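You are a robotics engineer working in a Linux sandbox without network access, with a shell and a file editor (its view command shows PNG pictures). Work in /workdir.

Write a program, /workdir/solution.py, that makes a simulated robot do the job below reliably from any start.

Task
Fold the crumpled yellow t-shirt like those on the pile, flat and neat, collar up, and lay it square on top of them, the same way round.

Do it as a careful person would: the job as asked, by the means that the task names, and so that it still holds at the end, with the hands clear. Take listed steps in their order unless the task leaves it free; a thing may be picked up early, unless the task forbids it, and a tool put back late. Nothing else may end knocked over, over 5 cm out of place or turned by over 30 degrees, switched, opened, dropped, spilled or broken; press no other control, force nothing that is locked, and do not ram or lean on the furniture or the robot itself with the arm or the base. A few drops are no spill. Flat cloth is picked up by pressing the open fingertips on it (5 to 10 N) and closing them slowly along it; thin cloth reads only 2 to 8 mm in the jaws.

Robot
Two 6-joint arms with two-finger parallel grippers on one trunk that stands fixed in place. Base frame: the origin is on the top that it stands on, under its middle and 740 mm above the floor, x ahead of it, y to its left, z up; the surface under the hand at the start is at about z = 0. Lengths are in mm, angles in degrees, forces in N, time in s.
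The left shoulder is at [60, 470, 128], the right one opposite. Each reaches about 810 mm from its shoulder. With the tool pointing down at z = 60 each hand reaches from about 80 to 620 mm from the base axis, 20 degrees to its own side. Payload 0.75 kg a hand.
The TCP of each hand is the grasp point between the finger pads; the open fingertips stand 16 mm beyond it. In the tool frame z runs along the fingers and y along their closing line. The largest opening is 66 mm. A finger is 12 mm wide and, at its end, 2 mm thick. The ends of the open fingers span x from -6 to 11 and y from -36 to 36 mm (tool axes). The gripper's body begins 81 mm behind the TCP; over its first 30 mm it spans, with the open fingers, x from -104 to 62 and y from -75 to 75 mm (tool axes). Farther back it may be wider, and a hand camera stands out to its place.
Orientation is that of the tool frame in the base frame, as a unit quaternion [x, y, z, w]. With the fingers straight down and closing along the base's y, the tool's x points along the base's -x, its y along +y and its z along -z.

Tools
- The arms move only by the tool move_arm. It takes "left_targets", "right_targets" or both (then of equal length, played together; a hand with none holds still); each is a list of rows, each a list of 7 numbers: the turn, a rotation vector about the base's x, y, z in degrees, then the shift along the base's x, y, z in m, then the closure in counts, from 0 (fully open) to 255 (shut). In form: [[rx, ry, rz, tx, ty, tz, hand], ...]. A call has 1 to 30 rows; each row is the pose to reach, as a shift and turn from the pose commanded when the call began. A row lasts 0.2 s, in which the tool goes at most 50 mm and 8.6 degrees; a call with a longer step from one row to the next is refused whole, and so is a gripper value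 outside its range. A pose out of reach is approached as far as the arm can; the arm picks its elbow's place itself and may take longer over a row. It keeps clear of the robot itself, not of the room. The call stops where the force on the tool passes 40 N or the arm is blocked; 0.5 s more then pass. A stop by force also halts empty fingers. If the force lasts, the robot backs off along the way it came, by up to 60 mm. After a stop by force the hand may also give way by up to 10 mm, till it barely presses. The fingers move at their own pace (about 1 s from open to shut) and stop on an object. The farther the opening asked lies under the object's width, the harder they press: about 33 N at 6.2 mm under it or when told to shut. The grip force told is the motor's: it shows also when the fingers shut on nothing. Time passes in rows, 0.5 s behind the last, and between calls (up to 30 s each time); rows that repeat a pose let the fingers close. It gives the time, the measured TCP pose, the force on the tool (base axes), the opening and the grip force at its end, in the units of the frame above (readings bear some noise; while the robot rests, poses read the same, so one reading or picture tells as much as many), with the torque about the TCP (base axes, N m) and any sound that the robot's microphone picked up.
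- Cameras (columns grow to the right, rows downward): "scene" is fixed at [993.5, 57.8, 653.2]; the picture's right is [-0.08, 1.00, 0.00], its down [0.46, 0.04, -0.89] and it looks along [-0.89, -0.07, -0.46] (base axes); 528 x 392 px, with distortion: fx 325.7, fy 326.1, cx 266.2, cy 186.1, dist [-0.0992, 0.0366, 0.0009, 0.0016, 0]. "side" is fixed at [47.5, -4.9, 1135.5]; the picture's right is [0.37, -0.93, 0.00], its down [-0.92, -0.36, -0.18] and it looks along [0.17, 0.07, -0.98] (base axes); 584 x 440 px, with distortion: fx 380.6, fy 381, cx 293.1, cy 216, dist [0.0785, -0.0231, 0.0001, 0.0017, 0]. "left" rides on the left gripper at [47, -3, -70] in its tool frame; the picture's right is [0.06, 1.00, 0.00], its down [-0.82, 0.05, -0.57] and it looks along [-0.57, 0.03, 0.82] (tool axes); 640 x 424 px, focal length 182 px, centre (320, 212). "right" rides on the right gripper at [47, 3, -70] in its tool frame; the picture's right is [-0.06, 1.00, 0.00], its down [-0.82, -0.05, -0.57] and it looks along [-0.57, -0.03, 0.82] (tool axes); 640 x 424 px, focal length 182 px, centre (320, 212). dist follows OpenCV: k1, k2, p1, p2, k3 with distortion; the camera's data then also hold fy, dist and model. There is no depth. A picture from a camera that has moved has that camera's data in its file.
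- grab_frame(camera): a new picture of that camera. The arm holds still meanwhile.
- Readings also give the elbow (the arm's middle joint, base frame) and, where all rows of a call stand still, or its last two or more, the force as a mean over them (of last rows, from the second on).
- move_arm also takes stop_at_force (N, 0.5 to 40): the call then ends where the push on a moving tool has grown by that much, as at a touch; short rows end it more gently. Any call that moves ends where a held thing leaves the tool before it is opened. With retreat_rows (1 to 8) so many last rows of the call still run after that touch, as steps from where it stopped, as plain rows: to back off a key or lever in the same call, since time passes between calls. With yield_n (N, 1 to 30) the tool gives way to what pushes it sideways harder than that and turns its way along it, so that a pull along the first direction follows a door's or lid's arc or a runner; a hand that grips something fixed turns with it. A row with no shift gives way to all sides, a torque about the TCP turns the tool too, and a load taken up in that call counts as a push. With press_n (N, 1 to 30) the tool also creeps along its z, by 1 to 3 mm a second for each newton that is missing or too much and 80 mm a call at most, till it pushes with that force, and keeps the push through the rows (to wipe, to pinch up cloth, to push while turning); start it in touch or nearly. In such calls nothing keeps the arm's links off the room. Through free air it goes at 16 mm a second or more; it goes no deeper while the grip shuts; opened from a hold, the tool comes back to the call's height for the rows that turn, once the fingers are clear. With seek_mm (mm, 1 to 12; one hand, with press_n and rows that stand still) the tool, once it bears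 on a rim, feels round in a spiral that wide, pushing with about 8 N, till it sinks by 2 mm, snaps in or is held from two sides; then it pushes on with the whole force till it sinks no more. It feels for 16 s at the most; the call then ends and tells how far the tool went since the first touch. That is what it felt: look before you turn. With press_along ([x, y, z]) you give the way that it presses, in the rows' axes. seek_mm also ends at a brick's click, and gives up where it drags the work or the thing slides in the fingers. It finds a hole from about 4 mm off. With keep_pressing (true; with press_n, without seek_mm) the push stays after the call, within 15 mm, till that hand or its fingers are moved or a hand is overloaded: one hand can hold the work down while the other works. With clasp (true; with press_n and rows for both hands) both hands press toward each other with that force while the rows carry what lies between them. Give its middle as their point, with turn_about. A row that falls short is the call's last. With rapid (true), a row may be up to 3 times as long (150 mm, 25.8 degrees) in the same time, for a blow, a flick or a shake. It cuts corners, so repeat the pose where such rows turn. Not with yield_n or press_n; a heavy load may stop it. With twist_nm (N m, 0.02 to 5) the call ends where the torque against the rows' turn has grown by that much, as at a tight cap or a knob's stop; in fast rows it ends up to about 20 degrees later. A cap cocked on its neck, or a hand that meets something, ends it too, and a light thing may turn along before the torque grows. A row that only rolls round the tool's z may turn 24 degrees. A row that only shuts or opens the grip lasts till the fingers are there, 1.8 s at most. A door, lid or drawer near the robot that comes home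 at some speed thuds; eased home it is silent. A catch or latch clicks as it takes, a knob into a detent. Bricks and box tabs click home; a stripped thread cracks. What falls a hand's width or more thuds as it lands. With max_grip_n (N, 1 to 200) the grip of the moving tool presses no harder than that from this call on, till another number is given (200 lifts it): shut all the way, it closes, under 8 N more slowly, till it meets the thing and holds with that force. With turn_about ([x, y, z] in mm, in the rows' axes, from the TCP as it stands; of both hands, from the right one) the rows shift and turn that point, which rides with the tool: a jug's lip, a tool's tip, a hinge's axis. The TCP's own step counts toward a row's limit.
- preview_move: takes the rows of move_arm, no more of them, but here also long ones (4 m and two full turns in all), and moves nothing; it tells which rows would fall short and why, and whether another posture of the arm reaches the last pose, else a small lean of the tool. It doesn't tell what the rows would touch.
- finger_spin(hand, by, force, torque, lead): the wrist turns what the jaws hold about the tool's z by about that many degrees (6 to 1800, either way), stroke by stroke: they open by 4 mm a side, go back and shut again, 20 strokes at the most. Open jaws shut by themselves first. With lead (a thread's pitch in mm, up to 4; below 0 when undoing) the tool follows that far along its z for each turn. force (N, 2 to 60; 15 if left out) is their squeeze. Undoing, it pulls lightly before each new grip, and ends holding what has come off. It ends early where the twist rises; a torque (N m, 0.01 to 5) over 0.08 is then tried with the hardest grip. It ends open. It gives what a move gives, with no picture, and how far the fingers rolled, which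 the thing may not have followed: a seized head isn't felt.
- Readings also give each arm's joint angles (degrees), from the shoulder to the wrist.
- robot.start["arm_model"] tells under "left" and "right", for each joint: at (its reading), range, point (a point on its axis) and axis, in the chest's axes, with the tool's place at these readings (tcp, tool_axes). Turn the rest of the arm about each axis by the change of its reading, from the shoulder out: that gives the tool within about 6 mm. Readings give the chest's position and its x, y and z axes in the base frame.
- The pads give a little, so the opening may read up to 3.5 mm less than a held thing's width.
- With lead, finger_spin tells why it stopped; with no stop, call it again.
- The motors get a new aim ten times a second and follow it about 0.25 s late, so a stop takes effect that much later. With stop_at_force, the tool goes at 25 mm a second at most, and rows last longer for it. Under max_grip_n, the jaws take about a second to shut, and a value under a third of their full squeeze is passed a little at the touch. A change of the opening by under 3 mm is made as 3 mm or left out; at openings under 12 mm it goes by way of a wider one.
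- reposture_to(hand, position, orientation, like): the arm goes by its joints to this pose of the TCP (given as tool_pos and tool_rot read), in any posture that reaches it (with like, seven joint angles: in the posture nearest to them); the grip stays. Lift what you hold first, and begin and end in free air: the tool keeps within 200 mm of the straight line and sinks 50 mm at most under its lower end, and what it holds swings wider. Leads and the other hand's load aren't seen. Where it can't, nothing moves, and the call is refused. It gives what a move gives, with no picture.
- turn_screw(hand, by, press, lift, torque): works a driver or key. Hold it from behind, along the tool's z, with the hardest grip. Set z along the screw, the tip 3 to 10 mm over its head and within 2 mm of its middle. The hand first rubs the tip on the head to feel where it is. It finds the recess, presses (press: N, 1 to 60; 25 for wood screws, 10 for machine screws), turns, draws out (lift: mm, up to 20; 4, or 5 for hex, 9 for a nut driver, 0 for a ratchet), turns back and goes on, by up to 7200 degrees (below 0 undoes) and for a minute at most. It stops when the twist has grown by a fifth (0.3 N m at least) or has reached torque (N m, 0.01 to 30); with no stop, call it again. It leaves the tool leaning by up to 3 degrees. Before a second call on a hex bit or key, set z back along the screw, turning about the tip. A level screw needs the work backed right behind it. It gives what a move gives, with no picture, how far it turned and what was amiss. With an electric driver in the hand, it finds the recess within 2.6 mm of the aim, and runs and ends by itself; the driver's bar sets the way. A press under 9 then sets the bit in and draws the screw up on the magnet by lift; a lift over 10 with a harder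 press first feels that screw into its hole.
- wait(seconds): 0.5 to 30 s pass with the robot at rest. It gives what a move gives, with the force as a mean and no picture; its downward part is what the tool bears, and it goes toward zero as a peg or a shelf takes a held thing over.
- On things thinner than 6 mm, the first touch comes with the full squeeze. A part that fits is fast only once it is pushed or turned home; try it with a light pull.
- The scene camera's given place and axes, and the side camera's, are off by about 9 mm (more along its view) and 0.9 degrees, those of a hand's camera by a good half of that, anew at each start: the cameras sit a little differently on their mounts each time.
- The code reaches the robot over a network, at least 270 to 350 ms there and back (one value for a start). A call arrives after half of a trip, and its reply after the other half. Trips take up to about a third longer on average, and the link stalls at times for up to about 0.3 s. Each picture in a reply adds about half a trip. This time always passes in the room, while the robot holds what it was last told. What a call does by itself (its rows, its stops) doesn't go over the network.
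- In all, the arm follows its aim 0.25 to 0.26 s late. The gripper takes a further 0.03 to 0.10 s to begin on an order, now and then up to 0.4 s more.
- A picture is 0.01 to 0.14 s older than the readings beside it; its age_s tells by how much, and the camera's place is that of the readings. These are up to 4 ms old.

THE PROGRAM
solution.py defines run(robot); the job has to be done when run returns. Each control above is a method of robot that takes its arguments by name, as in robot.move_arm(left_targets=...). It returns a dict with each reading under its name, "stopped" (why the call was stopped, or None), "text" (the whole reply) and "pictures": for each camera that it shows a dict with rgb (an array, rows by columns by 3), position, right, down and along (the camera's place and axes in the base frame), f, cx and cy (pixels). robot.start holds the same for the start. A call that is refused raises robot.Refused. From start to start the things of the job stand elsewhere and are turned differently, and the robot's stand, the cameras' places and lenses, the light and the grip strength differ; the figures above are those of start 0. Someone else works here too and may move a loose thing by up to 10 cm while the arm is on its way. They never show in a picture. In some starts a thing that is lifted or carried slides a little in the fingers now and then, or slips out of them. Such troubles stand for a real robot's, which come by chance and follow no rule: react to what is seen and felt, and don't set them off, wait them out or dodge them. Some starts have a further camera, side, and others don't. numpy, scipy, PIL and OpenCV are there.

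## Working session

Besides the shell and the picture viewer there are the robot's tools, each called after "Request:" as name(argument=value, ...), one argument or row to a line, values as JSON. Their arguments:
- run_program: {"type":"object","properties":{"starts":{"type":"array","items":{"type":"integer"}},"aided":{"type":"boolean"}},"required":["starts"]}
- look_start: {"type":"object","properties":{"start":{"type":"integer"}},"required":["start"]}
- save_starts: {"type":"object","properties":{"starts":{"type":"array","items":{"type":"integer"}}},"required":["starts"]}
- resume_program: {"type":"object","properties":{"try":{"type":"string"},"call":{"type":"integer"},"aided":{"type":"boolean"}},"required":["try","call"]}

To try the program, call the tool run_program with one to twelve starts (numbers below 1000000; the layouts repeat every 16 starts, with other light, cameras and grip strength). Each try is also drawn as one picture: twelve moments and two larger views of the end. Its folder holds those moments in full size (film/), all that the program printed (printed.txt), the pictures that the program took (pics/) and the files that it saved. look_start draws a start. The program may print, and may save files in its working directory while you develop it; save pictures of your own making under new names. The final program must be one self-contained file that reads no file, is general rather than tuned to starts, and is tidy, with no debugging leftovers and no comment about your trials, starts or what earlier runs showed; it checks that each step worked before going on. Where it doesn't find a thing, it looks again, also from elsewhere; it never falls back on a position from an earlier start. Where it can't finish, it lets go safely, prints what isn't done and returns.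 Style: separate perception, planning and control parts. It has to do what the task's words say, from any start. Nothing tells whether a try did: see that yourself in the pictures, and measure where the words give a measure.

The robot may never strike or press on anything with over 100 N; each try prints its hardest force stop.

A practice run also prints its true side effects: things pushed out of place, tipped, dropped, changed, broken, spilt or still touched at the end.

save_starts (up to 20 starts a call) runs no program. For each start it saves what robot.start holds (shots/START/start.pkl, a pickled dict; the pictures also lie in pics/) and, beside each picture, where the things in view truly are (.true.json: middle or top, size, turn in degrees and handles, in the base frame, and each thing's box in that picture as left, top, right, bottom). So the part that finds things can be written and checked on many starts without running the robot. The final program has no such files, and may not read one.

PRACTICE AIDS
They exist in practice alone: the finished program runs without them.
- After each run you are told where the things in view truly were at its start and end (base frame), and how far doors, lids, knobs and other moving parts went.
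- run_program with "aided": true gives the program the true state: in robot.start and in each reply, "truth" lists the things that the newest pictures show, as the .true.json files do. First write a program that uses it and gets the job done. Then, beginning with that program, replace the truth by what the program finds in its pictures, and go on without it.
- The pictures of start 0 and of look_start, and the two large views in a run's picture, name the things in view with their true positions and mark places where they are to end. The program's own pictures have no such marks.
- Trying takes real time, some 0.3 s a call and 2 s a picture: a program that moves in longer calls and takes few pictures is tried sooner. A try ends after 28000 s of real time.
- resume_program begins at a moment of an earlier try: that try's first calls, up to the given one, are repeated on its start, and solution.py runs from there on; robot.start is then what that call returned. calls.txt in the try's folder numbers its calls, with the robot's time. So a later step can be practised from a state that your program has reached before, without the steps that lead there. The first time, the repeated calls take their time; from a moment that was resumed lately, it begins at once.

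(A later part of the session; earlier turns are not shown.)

Request:
run_program(
  starts=[0,1,2,3,4,5,6,7,8,9,10,11],
  aided=true,
)

```text
start 0: the program ran to its end; ended at 47 s after 27 calls; force stops 1, the hardest at 40 N; side effects: none; picture: runs/006_start0/film.png
truly, at the start (base frame, mm): yellow t-shirt middle [162.0, 74.0, 22.0], its own corners (two of the hem, then the upper outer ends) [[109.0, 58.0, 3.0], [167.0, 79.0, 2.0], [186.0, 8.0, 1.0], [135.0, 194.0, 2.0]], the middle of its top edge [213.0, 102.0, 2.0], 22% lying open; flat washing basket middle [485.0, -390.0, 38.0], turned 0.0 degrees; folded red t-shirt middle [135.0, -251.0, 52.0], turned -90.0 degrees; mug middle [565.0, 590.0, 48.0], turned 110.0 degrees; folded white t-shirt middle [143.0, -245.0, 31.0], turned -89.0 degrees; orange middle [575.0, -170.0, 35.0], turned -90.0 degrees; folded teal t-shirt middle [135.0, -253.0, 10.0], turned -91.0 degrees
truly, at the end (base frame, mm): yellow t-shirt middle [485.0, 453.0, 21.0], its own corners (two of the hem, then the upper outer ends) [[529.0, 414.0, 20.0], [495.0, 332.0, 2.0], [389.0, 329.0, 1.0], [482.0, 519.0, 13.0]], the middle of its top edge [411.0, 386.0, 38.0], 27% lying open; orange middle [575.0, -170.0, 35.0], turned -90.0 degrees; mug middle [565.0, 590.0, 48.0], turned 110.0 degrees; flat washing basket middle [485.0, -390.0, 38.0], turned 0.0 degrees

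start 1: the program ran to its end; ended at 44 s after 23 calls; force stops 0; side effects: none; picture: runs/006_start1/film.png
truly, at the start (base frame, mm): yellow t-shirt middle [198.0, 61.0, 22.0], its own corners (two of the hem, then the upper outer ends) [[147.0, 39.0, 3.0], [203.0, 66.0, 2.0], [229.0, -2.0, 1.0], [158.0, 177.0, 2.0]], the middle of its top edge [245.0, 94.0, 2.0], 22% lying open; flat washing basket middle [485.0, -390.0, 38.0], turned 0.0 degrees; folded red t-shirt middle [135.0, -251.0, 52.0], turned -90.0 degrees; folded white t-shirt middle [143.0, -245.0, 31.0], turned -89.0 degrees; orange middle [575.0, -170.0, 35.0], turned -90.0 degrees; folded teal t-shirt middle [135.0, -253.0, 10.0], turned -91.0 degrees; mug middle [565.0, 590.0, 48.0], turned 110.0 degrees
truly, at the end (base frame, mm): yellow t-shirt middle [412.0, 381.0, 24.0], its own corners (two of the hem, then the upper outer ends) [[415.0, 360.0, 34.0], [440.0, 264.0, 2.0], [338.0, 213.0, 4.0], [403.0, 489.0, 21.0]], the middle of its top edge [380.0, 276.0, 34.0], 23% lying open; mug middle [565.0, 590.0, 48.0], turned 110.0 degrees; orange middle [575.0, -170.0, 35.0], turned -90.0 degrees; folded red t-shirt middle [135.0, -251.0, 52.0], turned -90.0 degrees; folded white t-shirt middle [143.0, -245.0, 31.0], turned -89.0 degrees; folded teal t-shirt middle [135.0, -253.0, 10.0], turned -91.0 degrees

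start 2: the program ran to its end; ended at 55 s after 24 calls; force stops 0; side effects: none; picture: runs/006_start2/film.png
truly, at the start (base frame, mm): yellow t-shirt middle [161.0, 77.0, 22.0], its own corners (two of the hem, then the upper outer ends) [[105.0, 74.0, 3.0], [167.0, 81.0, 2.0], [168.0, 7.0, 1.0], [162.0, 200.0, 2.0]], the middle of its top edge [216.0, 93.0, 2.0], 22% lying open; flat washing basket middle [485.0, -390.0, 38.0], turned 0.0 degrees; folded red t-shirt middle [135.0, -251.0, 52.0], turned -90.0 degrees; folded white t-shirt middle [143.0, -245.0, 31.0], turned -89.0 degrees; orange middle [575.0, -170.0, 35.0], turned -90.0 degrees; folded teal t-shirt middle [135.0, -253.0, 10.0], turned -91.0 degrees; mug middle [565.0, 590.0, 48.0], turned 110.0 degrees
truly, at the end (base frame, mm): yellow t-shirt middle [525.0, 14.0, 15.0], its own corners (two of the hem, then the upper outer ends) [[385.0, 40.0, 4.0], [479.0, -127.0, 2.0], [511.0, -138.0, 23.0], [530.0, 273.0, 12.0]], the middle of its top edge [463.0, 85.0, 2.0], 39% lying open; flat washing basket middle [485.0, -390.0, 38.0], turned 0.0 degrees; mug middle [565.0, 590.0, 48.0], turned 110.0 degrees; folded red t-shirt middle [135.0, -251.0, 52.0], turned -90.0 degrees; folded white t-shirt middle [143.0, -245.0, 31.0], turned -89.0 degrees; folded teal t-shirt middle [135.0, -253.0, 10.0], turned -91.0 degrees

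start 3: the program crashed; ended at 28 s after 11 calls; force stops 0; side effects: child tee is still touched; picture: runs/006_start3/film.png
truly, at the start (base frame, mm): yellow t-shirt middle [145.0, 144.0, 22.0], its own corners (two of the hem, then the upper outer ends) [[89.0, 143.0, 3.0], [151.0, 148.0, 2.0], [150.0, 74.0, 1.0], [150.0, 267.0, 2.0]], the middle of its top edge [201.0, 158.0, 2.0], 22% lying open; flat washing basket middle [485.0, -390.0, 38.0], turned 0.0 degrees; folded red t-shirt middle [135.0, -251.0, 52.0], turned -90.0 degrees; folded white t-shirt middle [143.0, -245.0, 31.0], turned -89.0 degrees; orange middle [575.0, -170.0, 35.0], turned -90.0 degrees; mug middle [565.0, 590.0, 48.0], turned 110.0 degrees; folded teal t-shirt middle [135.0, -253.0, 10.0], turned -91.0 degrees
truly, at the end (base frame, mm): yellow t-shirt middle [339.0, 192.0, 17.0], its own corners (two of the hem, then the upper outer ends) [[315.0, 200.0, 2.0], [313.0, -49.0, 8.0], [350.0, 34.0, 10.0], [331.0, 449.0, 51.0]], the middle of its top edge [396.0, 220.0, 2.0], 44% lying open; mug middle [565.0, 590.0, 48.0], turned 110.0 degrees; flat washing basket middle [485.0, -390.0, 38.0], turned 0.0 degrees; folded red t-shirt middle [135.0, -251.0, 52.0], turned -90.0 degrees; folded white t-shirt middle [143.0, -245.0, 31.0], turned -89.0 degrees; folded teal t-shirt middle [135.0, -253.0, 10.0], turned -91.0 degrees
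/workdir/dev/exp.py:58: RuntimeWarning: invalid value encountered in divide
  q = np.array(q[:2], float); c = P[np.linalg.norm(P-q, axis=1) < 60].mean(0); d = (c-q)/np.linalg.norm(c-q)
Traceback (most recent call last):
  File "solution.py", line 18, in run
    pinch(g, {Rt: (xy, near_yaw(Rt, xy, hd))})
    ~~~~~^^^^^^^^^^^^^^^^^^^^^^^^^^^^^^^^^^^^^
  File "/workdir/dev/exp.py", line 29, in pinch
    r = pose(h, (*xy, above), yaw); m = r.as_matrix()
  File "/workdir/dev/exp.py", line 16, in pose
    d, q = ik(h, p, rot(yaw, t))
                    ~~~^^^^^^^^
  File "/workdir/dev/ctl.py", line 7, in rot
    return R.from_euler('z', yaw, degrees=True) * R.from_euler('y', -tilt, degrees=True) * DOWN
           ~~~~~~~~~~~~~~~~~~~~~~~~~~~~~~~~~~~~~^~~~~~~~~~~~~~~~~~~~~~~~~~~~~~~~~~~~~~~~
  File "scipy/spatial/transform/_rotation.pyx", line 2692, in scipy.spatial.transform._rotation.Rotation.__mul__
  File "scipy/spatial/transform/_rotation.pyx", line 870, in scipy.spatial.transform._rotation.Rotation.__init__
ValueError: Found zero norm quaternions in `quat`.

start 4: the program ran to its end; ended at 59 s after 27 calls; force stops 1, the hardest at 46 N; side effects: none; picture: runs/006_start4/film.png
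truly, at the start (base frame, mm): yellow t-shirt middle [217.0, 75.0, 22.0], its own corners (two of the hem, then the upper outer ends) [[162.0, 74.0, 3.0], [224.0, 79.0, 2.0], [223.0, 5.0, 1.0], [224.0, 198.0, 2.0]], the middle of its top edge [274.0, 89.0, 2.0], 22% lying open; flat washing basket middle [485.0, -390.0, 38.0], turned 0.0 degrees; folded red t-shirt middle [135.0, -251.0, 52.0], turned -90.0 degrees; mug middle [565.0, 590.0, 48.0], turned 110.0 degrees; folded white t-shirt middle [143.0, -245.0, 31.0], turned -89.0 degrees; orange middle [575.0, -170.0, 35.0], turned -90.0 degrees; folded teal t-shirt middle [135.0, -253.0, 10.0], turned -91.0 degrees
truly, at the end (base frame, mm): yellow t-shirt middle [413.0, 377.0, 18.0], its own corners (two of the hem, then the upper outer ends) [[514.0, 387.0, 22.0], [349.0, 337.0, 1.0], [505.0, 310.0, 1.0], [192.0, 421.0, 7.0]], the middle of its top edge [430.0, 474.0, 2.0], 33% lying open; mug middle [565.0, 590.0, 48.0], turned 110.0 degrees; flat washing basket middle [485.0, -390.0, 38.0], turned 0.0 degrees; folded red t-shirt middle [135.0, -251.0, 52.0], turned -90.0 degrees; folded white t-shirt middle [143.0, -245.0, 31.0], turned -89.0 degrees; folded teal t-shirt middle [135.0, -253.0, 10.0], turned -91.0 degrees

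start 5: the program ran to its end; ended at 46 s after 27 calls; force stops 0; side effects: none; picture: runs/006_start5/film.png
truly, at the start (base frame, mm): yellow t-shirt middle [184.0, 84.0, 22.0], its own corners (two of the hem, then the upper outer ends) [[137.0, 54.0, 3.0], [187.0, 90.0, 2.0], [225.0, 27.0, 1.0], [125.0, 192.0, 2.0]], the middle of its top edge [225.0, 125.0, 2.0], 22% lying open; flat washing basket middle [485.0, -390.0, 38.0], turned 0.0 degrees; folded red t-shirt middle [135.0, -251.0, 52.0], turned -90.0 degrees; folded white t-shirt middle [143.0, -245.0, 31.0], turned -89.0 degrees; orange middle [575.0, -170.0, 35.0], turned -90.0 degrees; folded teal t-shirt middle [135.0, -253.0, 10.0], turned -91.0 degrees
truly, at the end (base frame, mm): yellow t-shirt middle [463.0, 452.0, 17.0], its own corners (two of the hem, then the upper outer ends) [[485.0, 413.0, 23.0], [446.0, 324.0, 7.0], [344.0, 312.0, 1.0], [519.0, 560.0, 39.0]], the middle of its top edge [369.0, 388.0, 25.0], 29% lying open; mug middle [565.0, 590.0, 48.0], turned 110.0 degrees; orange middle [575.0, -170.0, 35.0], turned -90.0 degrees; flat washing basket middle [485.0, -390.0, 38.0], turned 0.0 degrees

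start 6: the program ran to its end; ended at 52 s after 27 calls; force stops 0; side effects: child tee is still touched; picture: runs/006_start6/film.png
truly, at the start (base frame, mm): yellow t-shirt middle [166.0, 82.0, 22.0], its own corners (two of the hem, then the upper outer ends) [[111.0, 82.0, 3.0], [172.0, 86.0, 2.0], [171.0, 12.0, 1.0], [174.0, 205.0, 2.0]], the middle of its top edge [223.0, 95.0, 2.0], 22% lying open; flat washing basket middle [485.0, -390.0, 38.0], turned 0.0 degrees; folded red t-shirt middle [135.0, -251.0, 52.0], turned -90.0 degrees; folded white t-shirt middle [143.0, -245.0, 31.0], turned -89.0 degrees; orange middle [575.0, -170.0, 35.0], turned -90.0 degrees; folded teal t-shirt middle [135.0, -253.0, 10.0], turned -91.0 degrees
truly, at the end (base frame, mm): yellow t-shirt middle [232.0, 376.0, 31.0], its own corners (two of the hem, then the upper outer ends) [[239.0, 386.0, 7.0], [255.0, 304.0, 2.0], [338.0, 373.0, 1.0], [130.0, 414.0, 86.0]], the middle of its top edge [154.0, 403.0, 48.0], 22% lying open; folded red t-shirt middle [135.0, -251.0, 52.0], turned -90.0 degrees

start 7: the program ran to its end; ended at 46 s after 23 calls; force stops 0; side effects: child tee is still touched; picture: runs/006_start7/film.png
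truly, at the start (base frame, mm): yellow t-shirt middle [106.0, 149.0, 22.0], its own corners (two of the hem, then the upper outer ends) [[52.0, 139.0, 3.0], [112.0, 153.0, 2.0], [123.0, 81.0, 1.0], [92.0, 271.0, 2.0]], the middle of its top edge [159.0, 171.0, 2.0], 22% lying open; flat washing basket middle [485.0, -390.0, 38.0], turned 0.0 degrees; folded red t-shirt middle [135.0, -251.0, 52.0], turned -90.0 degrees; mug middle [565.0, 590.0, 48.0], turned 110.0 degrees; folded white t-shirt middle [143.0, -245.0, 31.0], turned -89.0 degrees; orange middle [575.0, -170.0, 35.0], turned -90.0 degrees; folded teal t-shirt middle [135.0, -253.0, 10.0], turned -91.0 degrees
truly, at the end (base frame, mm): yellow t-shirt middle [282.0, 396.0, 20.0], its own corners (two of the hem, then the upper outer ends) [[313.0, 381.0, 36.0], [411.0, 376.0, 15.0], [412.0, 276.0, 1.0], [175.0, 479.0, 22.0]], the middle of its top edge [314.0, 304.0, 26.0], 25% lying open; folded red t-shirt middle [135.0, -251.0, 52.0], turned -90.0 degrees; folded white t-shirt middle [143.0, -245.0, 31.0], turned -89.0 degrees; folded teal t-shirt middle [135.0, -253.0, 10.0], turned -91.0 degrees

start 8: the program ran to its end; ended at 55 s after 24 calls; force stops 0; side effects: none; picture: runs/006_start8/film.png
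truly, at the start (base frame, mm): yellow t-shirt middle [178.0, 84.0, 22.0], its own corners (two of the hem, then the upper outer ends) [[140.0, 44.0, 3.0], [180.0, 91.0, 2.0], [232.0, 39.0, 1.0], [95.0, 175.0, 2.0]], the middle of its top edge [208.0, 134.0, 2.0], 22% lying open; flat washing basket middle [485.0, -390.0, 38.0], turned 0.0 degrees; folded red t-shirt middle [135.0, -251.0, 52.0], turned -90.0 degrees; folded white t-shirt middle [143.0, -245.0, 31.0], turned -89.0 degrees; orange middle [575.0, -170.0, 35.0], turned -90.0 degrees; folded teal t-shirt middle [135.0, -253.0, 10.0], turned -91.0 degrees; mug middle [565.0, 590.0, 48.0], turned 110.0 degrees
truly, at the end (base frame, mm): yellow t-shirt middle [302.0, -131.0, 36.0], its own corners (two of the hem, then the upper outer ends) [[295.0, -101.0, 1.0], [320.0, -224.0, 19.0], [324.0, -190.0, 29.0], [434.0, -60.0, 1.0]], the middle of its top edge [321.0, -138.0, 2.0], 18% lying open; flat washing basket middle [485.0, -390.0, 38.0], turned 0.0 degrees; mug middle [565.0, 590.0, 48.0], turned 110.0 degrees

start 9: the program ran to its end; ended at 55 s after 23 calls; force stops 0; side effects: none; picture: runs/006_start9/film.png
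truly, at the start (base frame, mm): yellow t-shirt middle [158.0, 151.0, 22.0], its own corners (two of the hem, then the upper outer ends) [[105.0, 134.0, 3.0], [163.0, 156.0, 2.0], [182.0, 85.0, 1.0], [130.0, 270.0, 2.0]], the middle of its top edge [208.0, 179.0, 2.0], 22% lying open; flat washing basket middle [485.0, -390.0, 38.0], turned 0.0 degrees; folded red t-shirt middle [135.0, -251.0, 52.0], turned -90.0 degrees; mug middle [565.0, 590.0, 48.0], turned 110.0 degrees; folded white t-shirt middle [143.0, -245.0, 31.0], turned -89.0 degrees; orange middle [575.0, -170.0, 35.0], turned -90.0 degrees; folded teal t-shirt middle [135.0, -253.0, 10.0], turned -91.0 degrees
truly, at the end (base frame, mm): yellow t-shirt middle [191.0, -53.0, 26.0], its own corners (two of the hem, then the upper outer ends) [[272.0, 123.0, 2.0], [306.0, -159.0, 2.0], [185.0, -143.0, 69.0], [131.0, 91.0, 1.0]], the middle of its top edge [203.0, -17.0, 6.0], 36% lying open; flat washing basket middle [485.0, -390.0, 38.0], turned 0.0 degrees; mug middle [565.0, 590.0, 48.0], turned 110.0 degrees; folded red t-shirt middle [135.0, -251.0, 52.0], turned -90.0 degrees; folded white t-shirt middle [143.0, -245.0, 31.0], turned -89.0 degrees; folded teal t-shirt middle [135.0, -253.0, 10.0], turned -91.0 degrees

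start 10: the program ran to its end; ended at 53 s after 27 calls; force stops 0; side effects: child tee is still touched; picture: runs/006_start10/film.png
truly, at the start (base frame, mm): yellow t-shirt middle [180.0, 98.0, 22.0], its own corners (two of the hem, then the upper outer ends) [[125.0, 89.0, 3.0], [185.0, 102.0, 2.0], [195.0, 29.0, 1.0], [169.0, 220.0, 2.0]], the middle of its top edge [234.0, 119.0, 2.0], 22% lying open; flat washing basket middle [485.0, -390.0, 38.0], turned 0.0 degrees; folded red t-shirt middle [135.0, -251.0, 52.0], turned -90.0 degrees; folded white t-shirt middle [143.0, -245.0, 31.0], turned -89.0 degrees; orange middle [575.0, -170.0, 35.0], turned -90.0 degrees; folded teal t-shirt middle [135.0, -253.0, 10.0], turned -91.0 degrees; mug middle [565.0, 590.0, 48.0], turned 110.0 degrees
truly, at the end (base frame, mm): yellow t-shirt middle [191.0, 384.0, 38.0], its own corners (two of the hem, then the upper outer ends) [[203.0, 371.0, 12.0], [246.0, 356.0, 2.0], [304.0, 396.0, 2.0], [118.0, 474.0, 114.0]], the middle of its top edge [197.0, 469.0, 28.0], 22% lying open; folded red t-shirt middle [135.0, -251.0, 52.0], turned -90.0 degrees

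start 11: the program ran to its end; ended at 47 s after 27 calls; force stops 0; side effects: child tee is still touched; picture: runs/006_start11/film.png
truly, at the start (base frame, mm): yellow t-shirt middle [204.0, 130.0, 22.0], its own corners (two of the hem, then the upper outer ends) [[151.0, 112.0, 3.0], [208.0, 135.0, 2.0], [229.0, 64.0, 1.0], [173.0, 249.0, 2.0]], the middle of its top edge [253.0, 159.0, 2.0], 22% lying open; flat washing basket middle [485.0, -390.0, 38.0], turned 0.0 degrees; folded red t-shirt middle [135.0, -251.0, 52.0], turned -90.0 degrees; folded white t-shirt middle [143.0, -245.0, 31.0], turned -89.0 degrees; orange middle [575.0, -170.0, 35.0], turned -90.0 degrees; folded teal t-shirt middle [135.0, -253.0, 10.0], turned -91.0 degrees; mug middle [565.0, 590.0, 48.0], turned 110.0 degrees
truly, at the end (base frame, mm): yellow t-shirt middle [300.0, 423.0, 14.0], its own corners (two of the hem, then the upper outer ends) [[277.0, 374.0, 8.0], [424.0, 332.0, 18.0], [415.0, 254.0, 4.0], [179.0, 563.0, 6.0]], the middle of its top edge [285.0, 341.0, 6.0], 32% lying open; folded red t-shirt middle [135.0, -251.0, 52.0], turned -90.0 degrees; folded white t-shirt middle [143.0, -245.0, 31.0], turned -89.0 degrees; folded teal t-shirt middle [135.0, -253.0, 10.0], turned -91.0 degrees; mug middle [565.0, 590.0, 48.0], turned 110.0 degrees
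```

```bash
cd /workdir; ls runs; cat runs/006_start0/log.txt
```

```text
004_start1
005_start12
005_start14
005_start3
005_start7
006_start0
006_start1
006_start10
006_start11
006_start2
006_start3
006_start4
006_start5
006_start6
006_start7
006_start8
006_start9
#1 park t=1.5 real=2 
     left cmd [330. 520. 230.] err [ 1.4 -0.2  0.3] rot [-0.2  0.5  0.1] F [5.3, 0.3, 2.4] w 66.0
     right cmd [ 330. -520.  230.] err [ 2.5  0.2 -2.4] rot [0.  0.1 0. ] F [5.6, -1.0, 1.6] w 66.0
   truth [[109.0, 58.0, 3.0], [167.0, 79.0, 2.0], [186.0, 8.0, 1.0], [135.0, 194.0, 2.0]] [213.0, 102.0, 2.0] 0.22 65.0
#3 down t=6.0 real=25 
     left cmd [138.7 176.4  15. ] err [ 1.2 -0.1  6.6] rot [-0.9 -0.   0.1] F [0.7, -1.4, 9.9] w 66.0
#4 shut t=9.8 real=136 
     left cmd [138.7 176.4  15. ] err [-0.4 -0.7  5.9] rot [-1.  -0.1  0.3] F [0.4, 2.8, 8.7] w 5.4
  no pose left (330, -20, 610) -61.14433878028348
  !! reach left 601.280623593352
#5 lift t=15.1 real=141 
     left cmd [330. -20. 610.] err [ 5.1 -8.3 -7.1] rot [ 0.7  0.5 -0.1] F [-3.5, 5.7, -8.6] w 4.8
   truth [[320.0, -109.0, 554.0], [342.0, -180.0, 491.0], [409.0, -97.0, 332.0], [341.0, -44.0, 596.0]] [329.0, -93.0, 432.0] 0.12 653.0
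#9 line t=21.8 real=143 
     left cmd [350. 450.  70.] err [-2.4 -0.4  2.4] rot [-0.4 -0.1 -0.6] F [0.5, -0.8, 3.1] w 4.2
   truth [[386.0, 335.0, 43.0], [438.0, 238.0, 3.0], [371.0, 193.0, 1.0], [339.0, 457.0, 54.0]] [343.0, 257.0, 43.0] 0.21 91.0
dist from S2 [131.2 245.7 271.2   0. ]
  no pose right (np.float64(364.56713393882444), np.float64(209.81125320251215), 110) 110.93946859407367
  !! reach right 624.0729170773564
#12 down t=27.1 real=101 
     right cmd [369.6 196.7  10. ] err [ -4.1 -13.2  93.6] rot [-2.1  2.  -1.5] F [-8.7, -10.0, 3.7] w 66.0
  !! reach right 624.0729170773565
#13 shut t=30.4 real=65 
     right cmd [369.6 196.7  10. ] err [ -4.2 -13.   91.5] rot [-1.9  1.7 -1.5] F [0.1, -0.5, -0.1] w 0.0
  no pose right (np.float64(364.56713393882444), np.float64(209.81125320251215), 120) 110.93946859407367
  !! reach right 620.5582466108049
#14 lift2 t=31.9 real=36 
     left cmd [400. 300. 460.] err [ -55.1  101.8 -316.2] rot [10.6 29.1 12. ] F [0.5, 1.1, -3.7] w 4.0
     right cmd [ 400. -100.  460.] err [ -37.4  292.5 -258.4] rot [41.  -7.1 58.9] F [-6.9, -7.9, 6.1] w 0.0
   truth [[386.0, 329.0, 51.0], [443.0, 245.0, 2.0], [374.0, 196.0, 1.0], [334.0, 406.0, 128.0]] [347.0, 255.0, 41.0] 0.18 158.0
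#16 stretch t=33.8 real=30 stopped in row 1 (right hand): the force on the tool passed its limit at 40 N (the readings are from after the stop); the commanded pose is now the measured one
     left cmd [400. 320. 460.] err [ -55.4   96.4 -312.1] rot [ 9.3 28.9 11.5] F [1.8, 0.9, 0.9] w 4.0
     right cmd [ 400. -120.  460.] err [ -36.1  299.  -355.7] rot [39.   0.1 56.9] F [-5.7, -7.0, -0.1] w 0.0
   sep 440 240.6595105122588
#17 stretch t=34.8 real=20 
     left cmd [400. 340. 460.] err [ -55.5   93.  -313.4] rot [ 8.1 29.5 11.5] F [6.2, -0.8, 0.3] w 4.0
     right cmd [ 400. -140.  460.] err [ -39.3  301.9 -362.6] rot [40.   0.7 56.6] F [9.3, 11.7, -4.3] w 0.0
   sep 480 244.3378808126157
#18 stretch t=35.8 real=24 
     left cmd [400. 355. 460.] err [ -57.7   93.6 -312.7] rot [ 7.  29.3 11.4] F [-5.1, 0.4, -2.6] w 4.0
     right cmd [ 400. -155.  460.] err [ -39.9  301.3 -363.6] rot [41.6  1.1 55.5] F [9.1, 10.6, -4.8] w 0.0
   sep 510 243.25089927891327
#19 stretch t=36.8 real=21 
     left cmd [400. 370. 460.] err [ -57.3   93.1 -312.4] rot [ 5.9 29.9 11.4] F [-2.7, -0.6, -2.8] w 4.0
     right cmd [ 400. -170.  460.] err [ -39.2  299.6 -361.4] rot [43.   1.1 54.6] F [9.2, 9.8, -5.0] w 0.0
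   sep 540 242.94237999986746
#20 stretch t=37.9 real=20 
     left cmd [400. 385. 460.] err [ -57.3   92.1 -312.3] rot [ 4.7 30.  11.3] F [-2.0, -0.1, -1.2] w 4.0
     right cmd [ 400. -185.  460.] err [ -39.7  299.7 -361.6] rot [44.5  1.3 53.2] F [7.7, 8.9, -4.7] w 0.0
   sep 570 242.67673971767462
   truth [[391.0, 418.0, 48.0], [457.0, 342.0, 2.0], [396.0, 286.0, 1.0], [330.0, 480.0, 131.0]] [361.0, 341.0, 41.0] 0.18 158.0
#23 drape t=40.5 real=43 
     left cmd [190.  387.5  50. ] err [297.4  93.1  70.9] rot [ -6.3 -11.6  34. ] F [-6.5, 0.1, -0.7] w 3.8
     right cmd [ 190.  -167.5   90. ] err [283.6 299.    4.7] rot [ 87.9 -11.5  22.5] F [-11.5, -9.4, 2.6] w 0.0
#24  t=43.4 real=48 
     left cmd [190.  387.5  50. ] err [298.5  93.1  70.8] rot [ -6.3 -11.8  33.9] F [-2.3, 0.2, -1.2] w 65.8
     right cmd [ 190.  -167.5   90. ] err [283.9 299.6   8.6] rot [ 87.9 -11.9  22.9] F [-1.9, -1.7, 1.7] w 66.0
#25 park t=46.2 real=5 
     left cmd [330. 520. 230.] err [269.4  55.2  41.9] rot [  0.  -13.8  25.5] F [-4.9, -1.3, -1.9] w 65.8
     right cmd [ 330. -520.  230.] err [253.9 377.3 -28. ] rot [ 34.4 -81.5  34.8] F [8.4, 4.1, -2.7] w 66.0
   truth [[529.0, 414.0, 20.0], [495.0, 332.0, 2.0], [389.0, 329.0, 1.0], [482.0, 519.0, 13.0]] [411.0, 386.0, 38.0] 0.27 73.0
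```

```bash
cd /workdir; cat > dev/mont.py <<'E'
import sys, glob, cv2, numpy as np
# usage: mont.py out cols width crop(x0,y0,x1,y1|-) files...
out, cols, W, crop = sys.argv[1], int(sys.argv[2]), int(sys.argv[3]), sys.argv[4]
ims=[]
for f in sys.argv[5:]:
    im=cv2.imread(f)
    if im is None: continue
    if crop!='-':
        a,b,c,d=map(int,crop.split(',')); im=im[b:d,a:c]
    if not ims: H=int(im.shape[0]*W/im.shape[1])
    im=cv2.resize(im,(W,H),interpolation=cv2.INTER_AREA if im.shape[1]>W else cv2.INTER_CUBIC)
    p=f.split('/'); cv2.putText(im,p[1].split('start')[-1]+' '+p[-1][:-4],(3,H-5),0,.5,(0,0,0),3); cv2.putText(im,p[1].split('start')[-1]+' '+p[-1][:-4],(3,H-5),0,.5,(255,255,255),1)
    ims.append(im)
while len(ims)%cols: ims.append(0*ims[0])
cv2.imwrite(out,np.vstack([np.hstack(ims[i:i+cols]) for i in range(0,len(ims),cols)]))
E
python3 dev/mont.py view/a.png 4 400 100,40,500,340 $(ls -v runs/006_*/v*line.png); ls runs/006_start2/pics/*.png; python3 dev/mont.py view/b.png 4 440 - $(for i in 0 1 2 3 4 5 6 7 8 9 10 11; do ls runs/006_start$i/pics/*scene.png | sed -n 2p; done); grep -A1 -E "shut|lift " runs/006_*/log.txt | grep "left" | cut -c1-150
```

```text
runs/006_start2/pics/000_left.png
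runs/006_start2/pics/000_right.png
runs/006_start2/pics/000_scene.png
runs/006_start2/pics/000_side.png
runs/006_start2/pics/002_side.png
runs/006_start2/pics/009_scene.png
runs/006_start2/pics/010_side.png
runs/006_start2/pics/011_right.png
runs/006_start2/pics/014_side.png
runs/006_start2/pics/015_scene.png
runs/006_start2/pics/021_scene.png
runs/006_start2/pics/024_scene.png
runs/006_start2/pics/025_side.png
runs/006_start2/pics/031_side.png
runs/006_start2/pics/032_scene.png
runs/006_start0/log.txt-     left cmd [138.7 176.4  15. ] err [-0.4 -0.7  5.9] rot [-1.  -0.1  0.3] F [0.4, 2.8, 8.7] w 5.4
runs/006_start0/log.txt-     left cmd [330. -20. 610.] err [ 5.1 -8.3 -7.1] rot [ 0.7  0.5 -0.1] F [-3.5, 5.7, -8.6] w 4.8
runs/006_start1/log.txt-     left cmd [161.7 159.4  15. ] err [ 7.  -1.4  7.5] rot [-1.4 -0.6  0.4] F [1.2, 4.0, 14.3] w 11.4
runs/006_start1/log.txt-     left cmd [330. -20. 610.] err [ 3.6 -4.8 -8.1] rot [ 1.2  0.5 -0.4] F [-2.7, 6.4, -7.1] w 10.6
runs/006_start10/log.txt-     left cmd [169.8 202.   15. ] err [-0.6  2.1  2.2] rot [-0.4  0.2  0.3] F [-0.2, -0.4, 1.8] w 3.0
runs/006_start10/log.txt-     left cmd [330. -20. 610.] err [ 5.4 -8.5 -8.1] rot [ 0.6  0.4 -0.3] F [3.3, -4.7, 4.6] w 3.0
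runs/006_start11/log.txt-     left cmd [179. 232.  15.] err [-1.6 -1.5  6.1] rot [-1.  -0.2 -0.2] F [-0.4, -1.7, 9.5] w 3.8
runs/006_start11/log.txt-     left cmd [330. -20. 610.] err [ 3.2 -2.6 -5. ] rot [ 0.6  0.3 -0.1] F [-4.4, 6.2, -8.6] w 3.8
runs/006_start2/log.txt-     left cmd [162.9 182.   15. ] err [-2.7 -4.2  5.8] rot [-1.1  0.3 -0.4] F [-2.5, -1.0, 14.0] w 4.3
runs/006_start2/log.txt-     left cmd [330. -20. 610.] err [  4.1  -6.1 -10. ] rot [0.8 0.6 0. ] F [-3.1, 7.5, -9.5] w 2.9
runs/006_start3/log.txt-     left cmd [145.8 249.5  15. ] err [ 2.2 -1.4  4.3] rot [-1.1  0.1  0.3] F [2.5, -1.9, 9.2] w 4.0
runs/006_start3/log.txt-     left cmd [330. -20. 610.] err [  3.3  -4.4 -10.7] rot [ 1.1  0.6 -0.3] F [-3.6, 8.2, -10.1] w 2.4
runs/006_start4/log.txt-     left cmd [222.9 180.   15. ] err [-1.8  2.4  2.2] rot [-0.4  0.7 -0. ] F [-0.8, 2.2, 2.0] w 3.0
runs/006_start4/log.txt-     left cmd [330. -20. 610.] err [ 3.9 -1.4 -7.2] rot [ 0.9  0.5 -0.1] F [-4.2, 7.2, -7.6] w 2.6
runs/006_start5/log.txt-     left cmd [134.7 176.9  15. ] err [-1.2  0.6  5.7] rot [-0.6  0.1  0.1] F [-0.4, 0.8, 7.2] w 7.0
runs/006_start5/log.txt-     left cmd [330. -20. 610.] err [ 4.5 -5.3 -7.6] rot [ 0.7  0.6 -0.4] F [-4.2, 5.8, -7.1] w 4.6
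runs/006_start6/log.txt-     left cmd [167.8 188.1  15. ] err [1.6 0.3 3.6] rot [-0.5  0.5  0.4] F [0.8, -0.4, 10.2] w 3.3
runs/006_start6/log.txt-     left cmd [330. -20. 610.] err [ 3.4 -2.7 -8.1] rot [ 0.8  0.5 -0.3] F [-3.2, 7.4, -7.3] w 3.0
runs/006_start7/log.txt-     left cmd [ 92.7 253.   15. ] err [-0.3 -0.3  4.6] rot [-0.8  0.5  0.1] F [0.9, -0.5, 4.7] w 4.6
runs/006_start7/log.txt-     left cmd [330. -20. 610.] err [ 4.4 -4.8 -6.4] rot [ 0.8  0.6 -0.4] F [-3.3, 5.3, -7.8] w 4.0
runs/006_start8/log.txt-     left cmd [105. 160.  15.] err [0.9 0.7 4.1] rot [-0.6 -0.1  0.3] F [0.2, 1.4, 5.8] w 3.4
runs/006_start8/log.txt-     left cmd [330. -20. 610.] err [ 4.1 -4.3 -8.6] rot [ 1.2  0.5 -0.3] F [-4.7, 6.6, -6.4] w 2.7
runs/006_start9/log.txt-     left cmd [136.3 253.1  15. ] err [-0.8 -2.1  4.5] rot [-1.3 -0.1 -0.1] F [-1.9, -0.5, 12.2] w 4.5
runs/006_start9/log.txt-     left cmd [330. -20. 610.] err [ 3.  -3.5 -9.9] rot [ 1.   0.8 -0.1] F [-4.6, 8.1, -8.1] w 3.5
```

View /workdir/view/a.png

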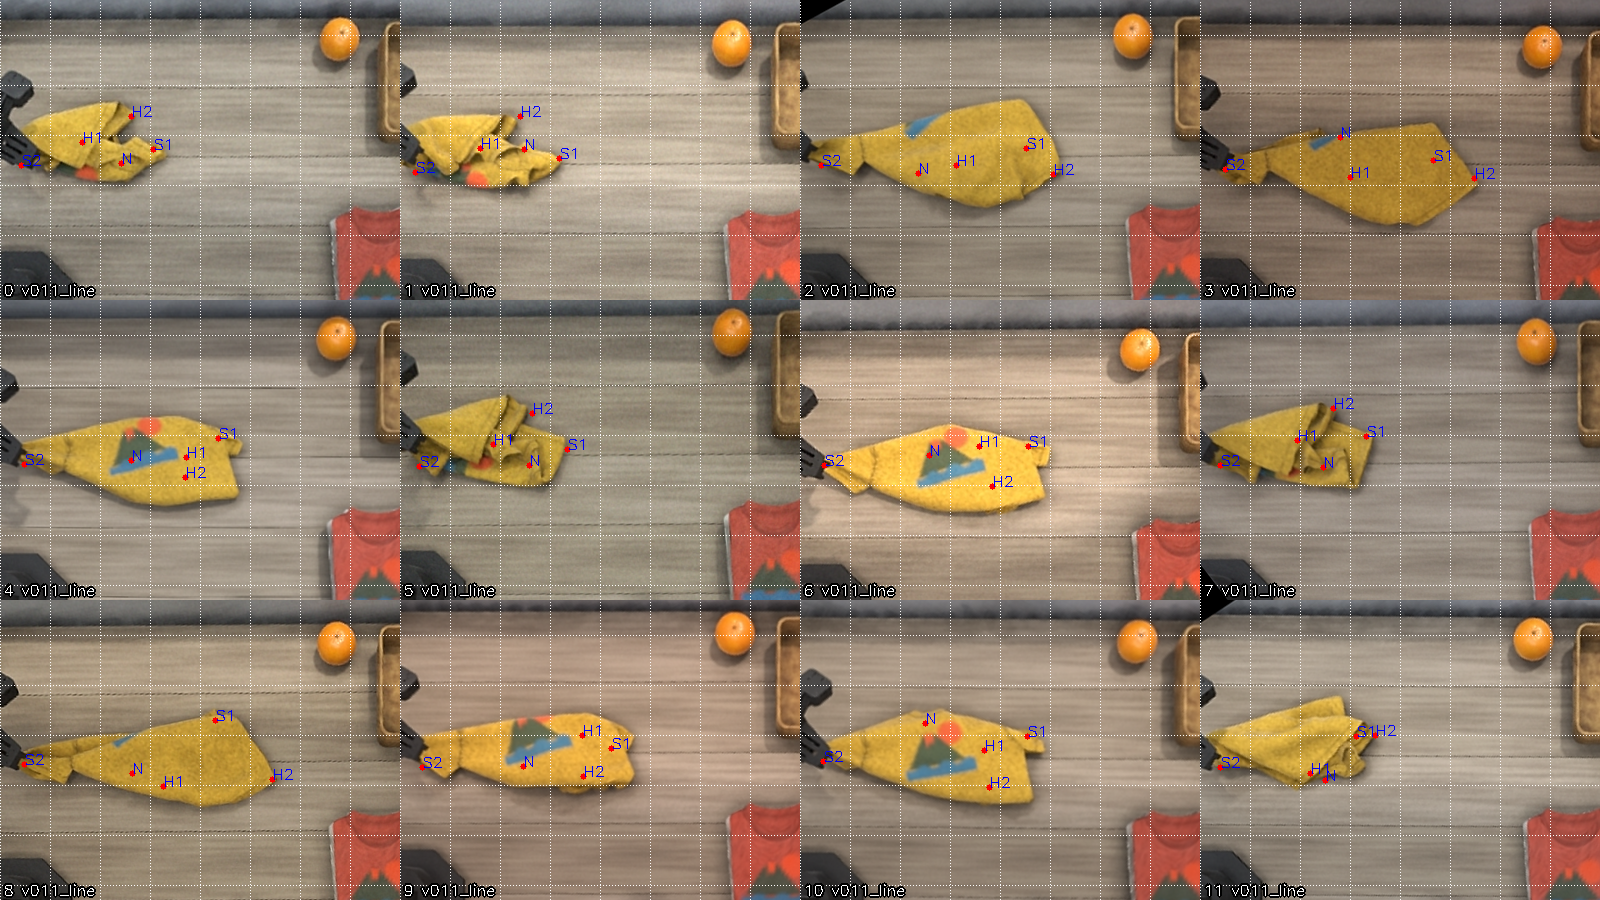

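View /workdir/view/b.png

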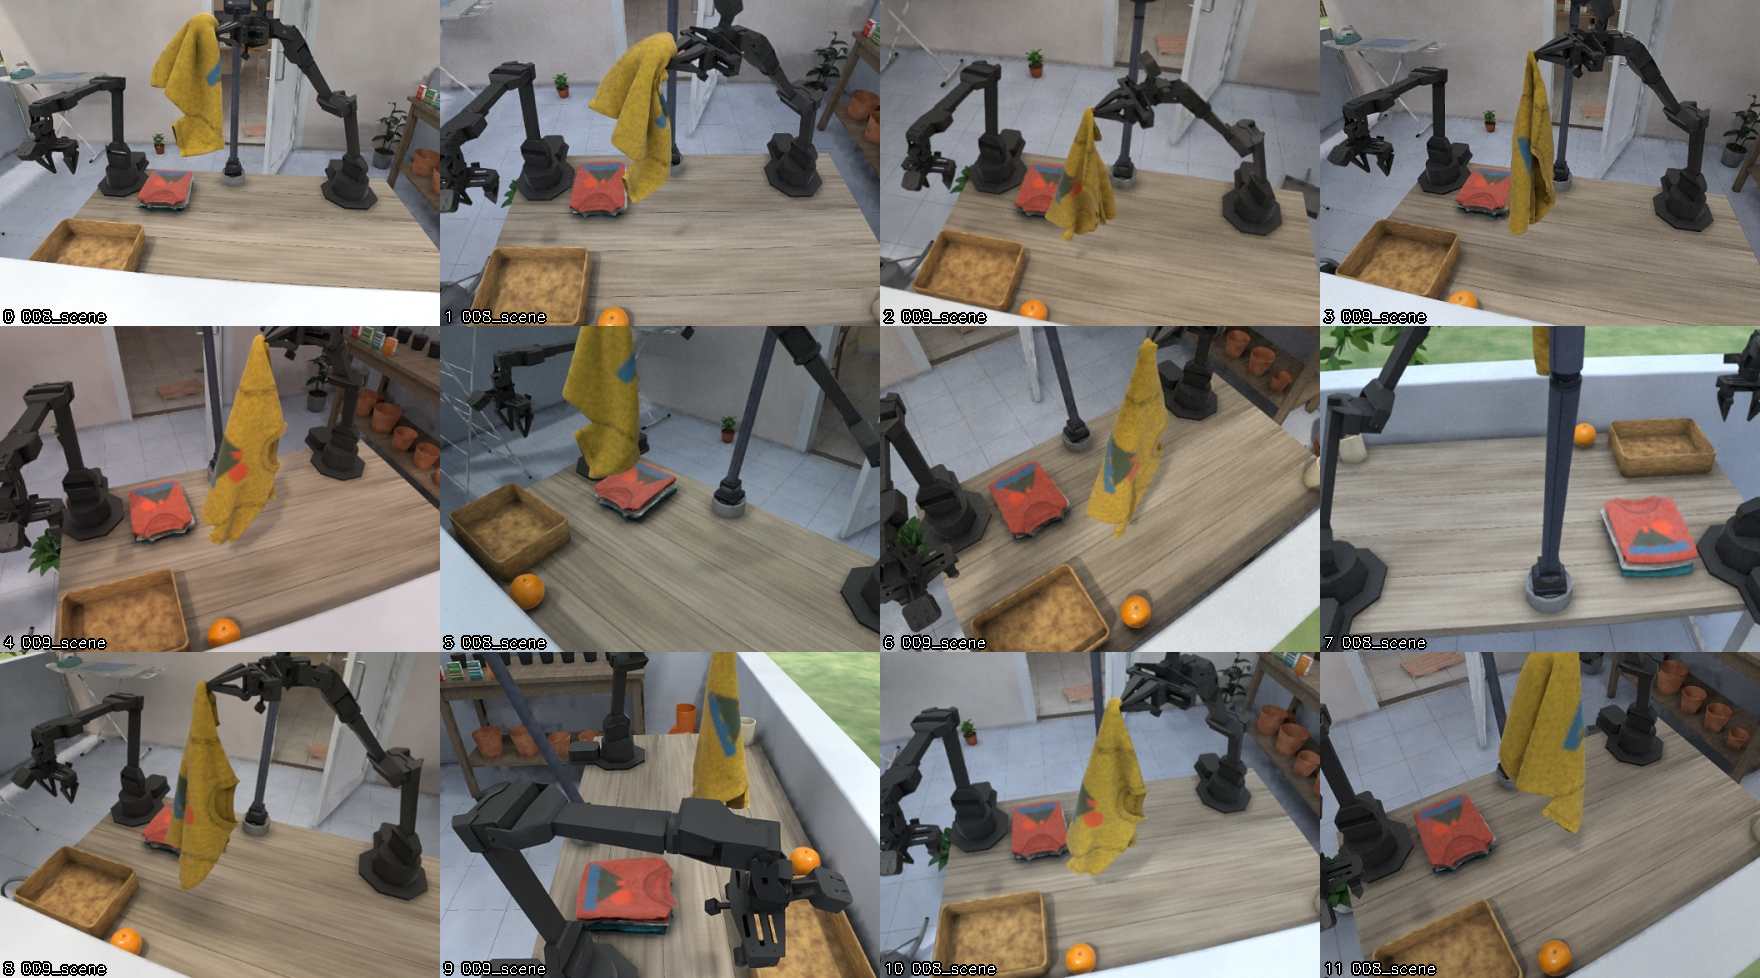

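```bash
cd /workdir; python3 dev/mont.py view/a.png 3 560 - runs/006_start2/pics/024_scene.png runs/006_start2/pics/025_side.png runs/006_start2/v*laid.png $(ls runs/006_start8/pics/*scene.png | sed -n 5p) $(ls runs/006_start9/pics/*side.png | sed -n 5p) runs/006_start9/v*laid.png runs/006_start3/pics/014_side.png runs/006_start8/pics/011_right.png runs/006_start10/pics/010_right.png; for i in 2 8 9; do sed -n '/dist from/,$p' runs/006_start$i/log.txt | cut -c1-140 | head -32; done
```

```text
dist from S2 [277.3 469.5 416.1   0. ]
#12 down t=32.8 real=99 
     right cmd [368.4  56.2  18.4] err [ 1.2 -1.   3.8] rot [0.5 0.6 0.2] F [1.8, 0.6, 6.0] w 66.0
#13 shut t=36.2 real=75 
     right cmd [368.4  56.2  18.4] err [1.5 0.8 3. ] rot [ 0.9  0.7 -0.2] F [-0.4, -0.7, 6.3] w 8.2
#14 lift2 t=39.6 real=91 
     left cmd [400. 300. 460.] err [ 1.7 -1.5 -2.1] rot [-0.1  0.5 -0.2] F [-5.2, 2.7, -8.2] w 2.9
     right cmd [ 400. -100.  460.] err [ 3.1  3.1 -5. ] rot [-0.2  0.3  0.9] F [-5.0, -5.9, -8.5] w 7.9
   truth [[401.0, 15.0, 259.0], [355.0, -91.0, 382.0], [397.0, -101.0, 440.0], [400.0, 303.0, 441.0]] [407.0, 91.0, 341.0] 0.19 473.0
#16 stretch t=41.2 real=27 
     left cmd [400. 320. 460.] err [ 1.  -6.6 -0.6] rot [-0.3  0.3 -1. ] F [-5.4, -0.4, -9.4] w 3.1
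     right cmd [ 400. -120.  460.] err [ 4.7 12.6 -9.9] rot [-0.5  0.5  1.2] F [5.1, 8.7, 5.9] w 7.9
   sep 440 429.0431213759288
#17 stretch t=42.3 real=24 
     left cmd [400. 340. 460.] err [  4.1 -15.   -4.7] rot [-0.2  0.9 -2.3] F [8.4, -8.3, 9.5] w 3.6
     right cmd [ 400. -140.  460.] err [ -1.2  18.9 -10.4] rot [-0.2  0.5  2.3] F [7.1, 11.5, 7.7] w 8.2
   sep 480 455.1197644576645
   truth [[382.0, 32.0, 286.0], [350.0, -119.0, 377.0], [391.0, -125.0, 434.0], [401.0, 330.0, 437.0]] [395.0, 93.0, 369.0] 0.21 466.0
#20 drape t=48.1 real=112 
     left cmd [540.  342.5  50. ] err [ -6.3 -16.7  -2.2] rot [-0.6  0.5 -1.9] F [-6.9, -1.9, -0.8] w 3.4
     right cmd [ 540.  -122.5   90. ] err [-14.9  14.3  -4.4] rot [-0.1  0.8  2.7] F [-9.4, -3.3, -1.3] w 7.9
#21  t=50.1 real=32 
     left cmd [540.  342.5  50. ] err [ -4.7 -13.3  -2. ] rot [-0.4  0.6 -2.4] F [-13.0, -0.3, 3.4] w 66.0
     right cmd [ 540.  -122.5   90. ] err [-0.8 -2.3 -3.9] rot [-0.3  0.3  0.1] F [-11.3, -8.2, -1.1] w 66.0
#22 park t=53.6 real=5 
     left cmd [330. 520. 230.] err [ 2.7 -2.9 -1.8] rot [-0.3  0.1  0.2] F [6.6, 1.1, 0.8] w 66.0
     right cmd [ 330. -520.  230.] err [ 2.3  0.5 -1.4] rot [ 0.2 -0.3  0.2] F [4.4, -1.6, 2.2] w 66.0
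   truth [[385.0, 40.0, 4.0], [479.0, -127.0, 2.0], [511.0, -138.0, 23.0], [530.0, 273.0, 12.0]] [463.0, 85.0, 2.0] 0.39 60.0
dist from S2 [284.9 498.2 395.    0. ]
#12 down t=32.7 real=100 
     right cmd [398.7  70.2  16.2] err [-0.7 -1.5  1.4] rot [-0.4 -0.5 -0.3] F [-1.6, -4.3, 6.2] w 66.1
#13 shut t=36.8 real=109 
     right cmd [398.7  70.2  16.2] err [-0.6  0.1  1.8] rot [-0.7 -1.   0.3] F [-1.5, -6.2, 7.0] w 4.9
#14 lift2 t=40.1 real=82 
     left cmd [400. 300. 460.] err [-0.9 -2.1 -2.8] rot [-0.3  0.4 -0.5] F [-4.6, 1.1, -6.4] w 2.7
     right cmd [ 400. -100.  460.] err [-3.1  6.6 -5.3] rot [ 0.2  0.1 -0.1] F [-5.3, -3.9, -6.9] w 4.6
   truth [[338.0, 42.0, 234.0], [388.0, -139.0, 319.0], [442.0, -109.0, 326.0], [402.0, 299.0, 433.0]] [382.0, 83.0, 304.0] 0.21 457.0
#16 stretch t=41.7 real=21 
     left cmd [400. 320. 460.] err [ -2.4 -10.6  -1.9] rot [-0.4  0.3 -1.9] F [-5.9, -2.1, -9.1] w 3.0
     right cmd [ 400. -120.  460.] err [ -1.3  15.9 -12.3] rot [-0.3  1.1  0.7] F [4.5, 7.9, 3.0] w 4.6
   sep 440 461.9155767020636
#17 stretch t=42.7 real=17 
     left cmd [400. 340. 460.] err [  0.5 -21.3  -6.2] rot [-0.6  1.1 -3.4] F [7.5, -11.5, 8.1] w 3.8
     right cmd [ 400. -140.  460.] err [ -4.4  25.  -12.9] rot [0.1 1.1 1.9] F [6.5, 15.5, 7.4] w 4.9
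   sep 480 482.47072450046124
   truth [[335.0, 48.0, 254.0], [377.0, -155.0, 311.0], [425.0, -152.0, 315.0], [401.0, 316.0, 430.0]] [383.0, 78.0, 313.0] 0.2 448.0
#20 drape t=48.3 real=98 stopped in row 16 (left hand): the held thing left the tool; the commanded pose is now the measured one
     left cmd [190.  342.5  50. ] err [122.3   0.9 127.2] rot [ 0.2  1.  16.2] F [0.4, 0.2, -0.7] w 0.0
     right cmd [ 190.  -122.5   90. ] err [121.1   0.9  80. ] rot [  1.3  -0.8 -14.8] F [-0.9, -1.3, -0.5] w 4.6
#21  t=50.9 real=40 
     left cmd [190.  342.5  50. ] err [122.3   1.  127.2] rot [ 0.2  1.  16.2] F [-0.9, 0.2, 0.4] w 66.1
     right cmd [ 190.  -122.5   90. ] err [121.1   0.9  80.1] rot [  1.3  -0.8 -14.8] F [-1.5, -0.7, -0.9] w 65.7
#22 park t=54.3 real=5 
     left cmd [330. 520. 230.] err [124.8  -0.5 126.7] rot [-0.3  0.9 15.9] F [-8.7, -1.2, -6.5] w 66.1
     right cmd [ 330. -520.  230.] err [120.    2.2  81.5] rot [ -0.6  -1.6 -14.4] F [-6.8, -0.2, -5.7] w 65.7
   truth [[295.0, -101.0, 1.0], [320.0, -224.0, 19.0], [324.0, -190.0, 29.0], [434.0, -60.0, 1.0]] [321.0, -138.0, 2.0] 0.18 110.0
dist from S2 [330.3 328.  385.8   0. ]
#12 down t=31.9 real=110 
     right cmd [380.6 116.8  18.4] err [-1.1  1.1  5.2] rot [ 0.1 -0.5  0.3] F [-0.3, -0.1, 6.7] w 65.8
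#13 shut t=35.5 real=102 
     right cmd [380.6 116.8  18.4] err [0.2 1.7 4.6] rot [ 0.9 -0.9 -0.1] F [-3.7, -7.4, 5.5] w 7.3
#14 lift2 t=39.0 real=92 
     left cmd [400. 300. 460.] err [-0.3 -8.1 -5. ] rot [-0.5  0.5 -1. ] F [-6.3, 1.2, -9.2] w 4.2
     right cmd [ 400. -100.  460.] err [  1.5  13.  -16.1] rot [-0.6  1.5  0.5] F [-0.9, 3.0, -4.0] w 7.0
   truth [[392.0, 112.0, 172.0], [360.0, -147.0, 230.0], [386.0, -108.0, 414.0], [394.0, 298.0, 437.0]] [425.0, 69.0, 342.0] 0.2 456.0
#16 stretch t=40.7 real=26 
     left cmd [400. 320. 460.] err [ -3.1 -18.3  -3.5] rot [-0.8  0.3 -3. ] F [-1.6, -7.5, -1.4] w 4.2
     right cmd [ 400. -120.  460.] err [ -3.4  21.4 -12. ] rot [0.1 1.1 1.9] F [4.5, 12.9, 2.9] w 7.0
   sep 440 317.8710430347502
   truth [[382.0, 120.0, 188.0], [349.0, -141.0, 228.0], [379.0, -120.0, 414.0], [390.0, 308.0, 439.0]] [415.0, 69.0, 351.0] 0.2 456.0
#19 drape t=47.5 real=128 stopped in row 20 (left hand): the held thing left the tool; the commanded pose is now the measured one
     left cmd [190.  322.5  50. ] err [-0.4 -0.3  2.4] rot [-0.2 -0.3 -0.1] F [-1.5, 1.3, 0.1] w 0.0
     right cmd [ 190.  -102.5   90. ] err [ 0.1  0.8 -6. ] rot [-0.4  0.3 -0.5] F [-0.2, 0.7, 0.0] w 7.0
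#20  t=50.4 real=22 
     left cmd [190.  322.5  50. ] err [-0.4 -0.4  2.4] rot [-0.2 -0.3 -0.1] F [0.6, -0.3, 1.0] w 66.1
     right cmd [ 190.  -102.5   90. ] err [-0.1  0.9 -6.1] rot [-0.3  0.4 -0.5] F [-0.1, 0.4, -0.5] w 65.8
#21 park t=53.8 real=7 
     left cmd [330. 520. 230.] err [-1.8 -2.2 -1. ] rot [-0.3  0.1 -0.5] F [-4.5, -0.7, -3.4] w 66.1
     right cmd [ 330. -520.  230.] err [-4.2  6.3 -6. ] rot [ 0.3  0.1 -0.5] F [-4.1, -0.1, -3.8] w 65.8
   truth [[272.0, 123.0, 2.0], [306.0, -159.0, 2.0], [185.0, -143.0, 69.0], [131.0, 91.0, 1.0]] [203.0, -17.0, 6.0] 0.36 95.0
```

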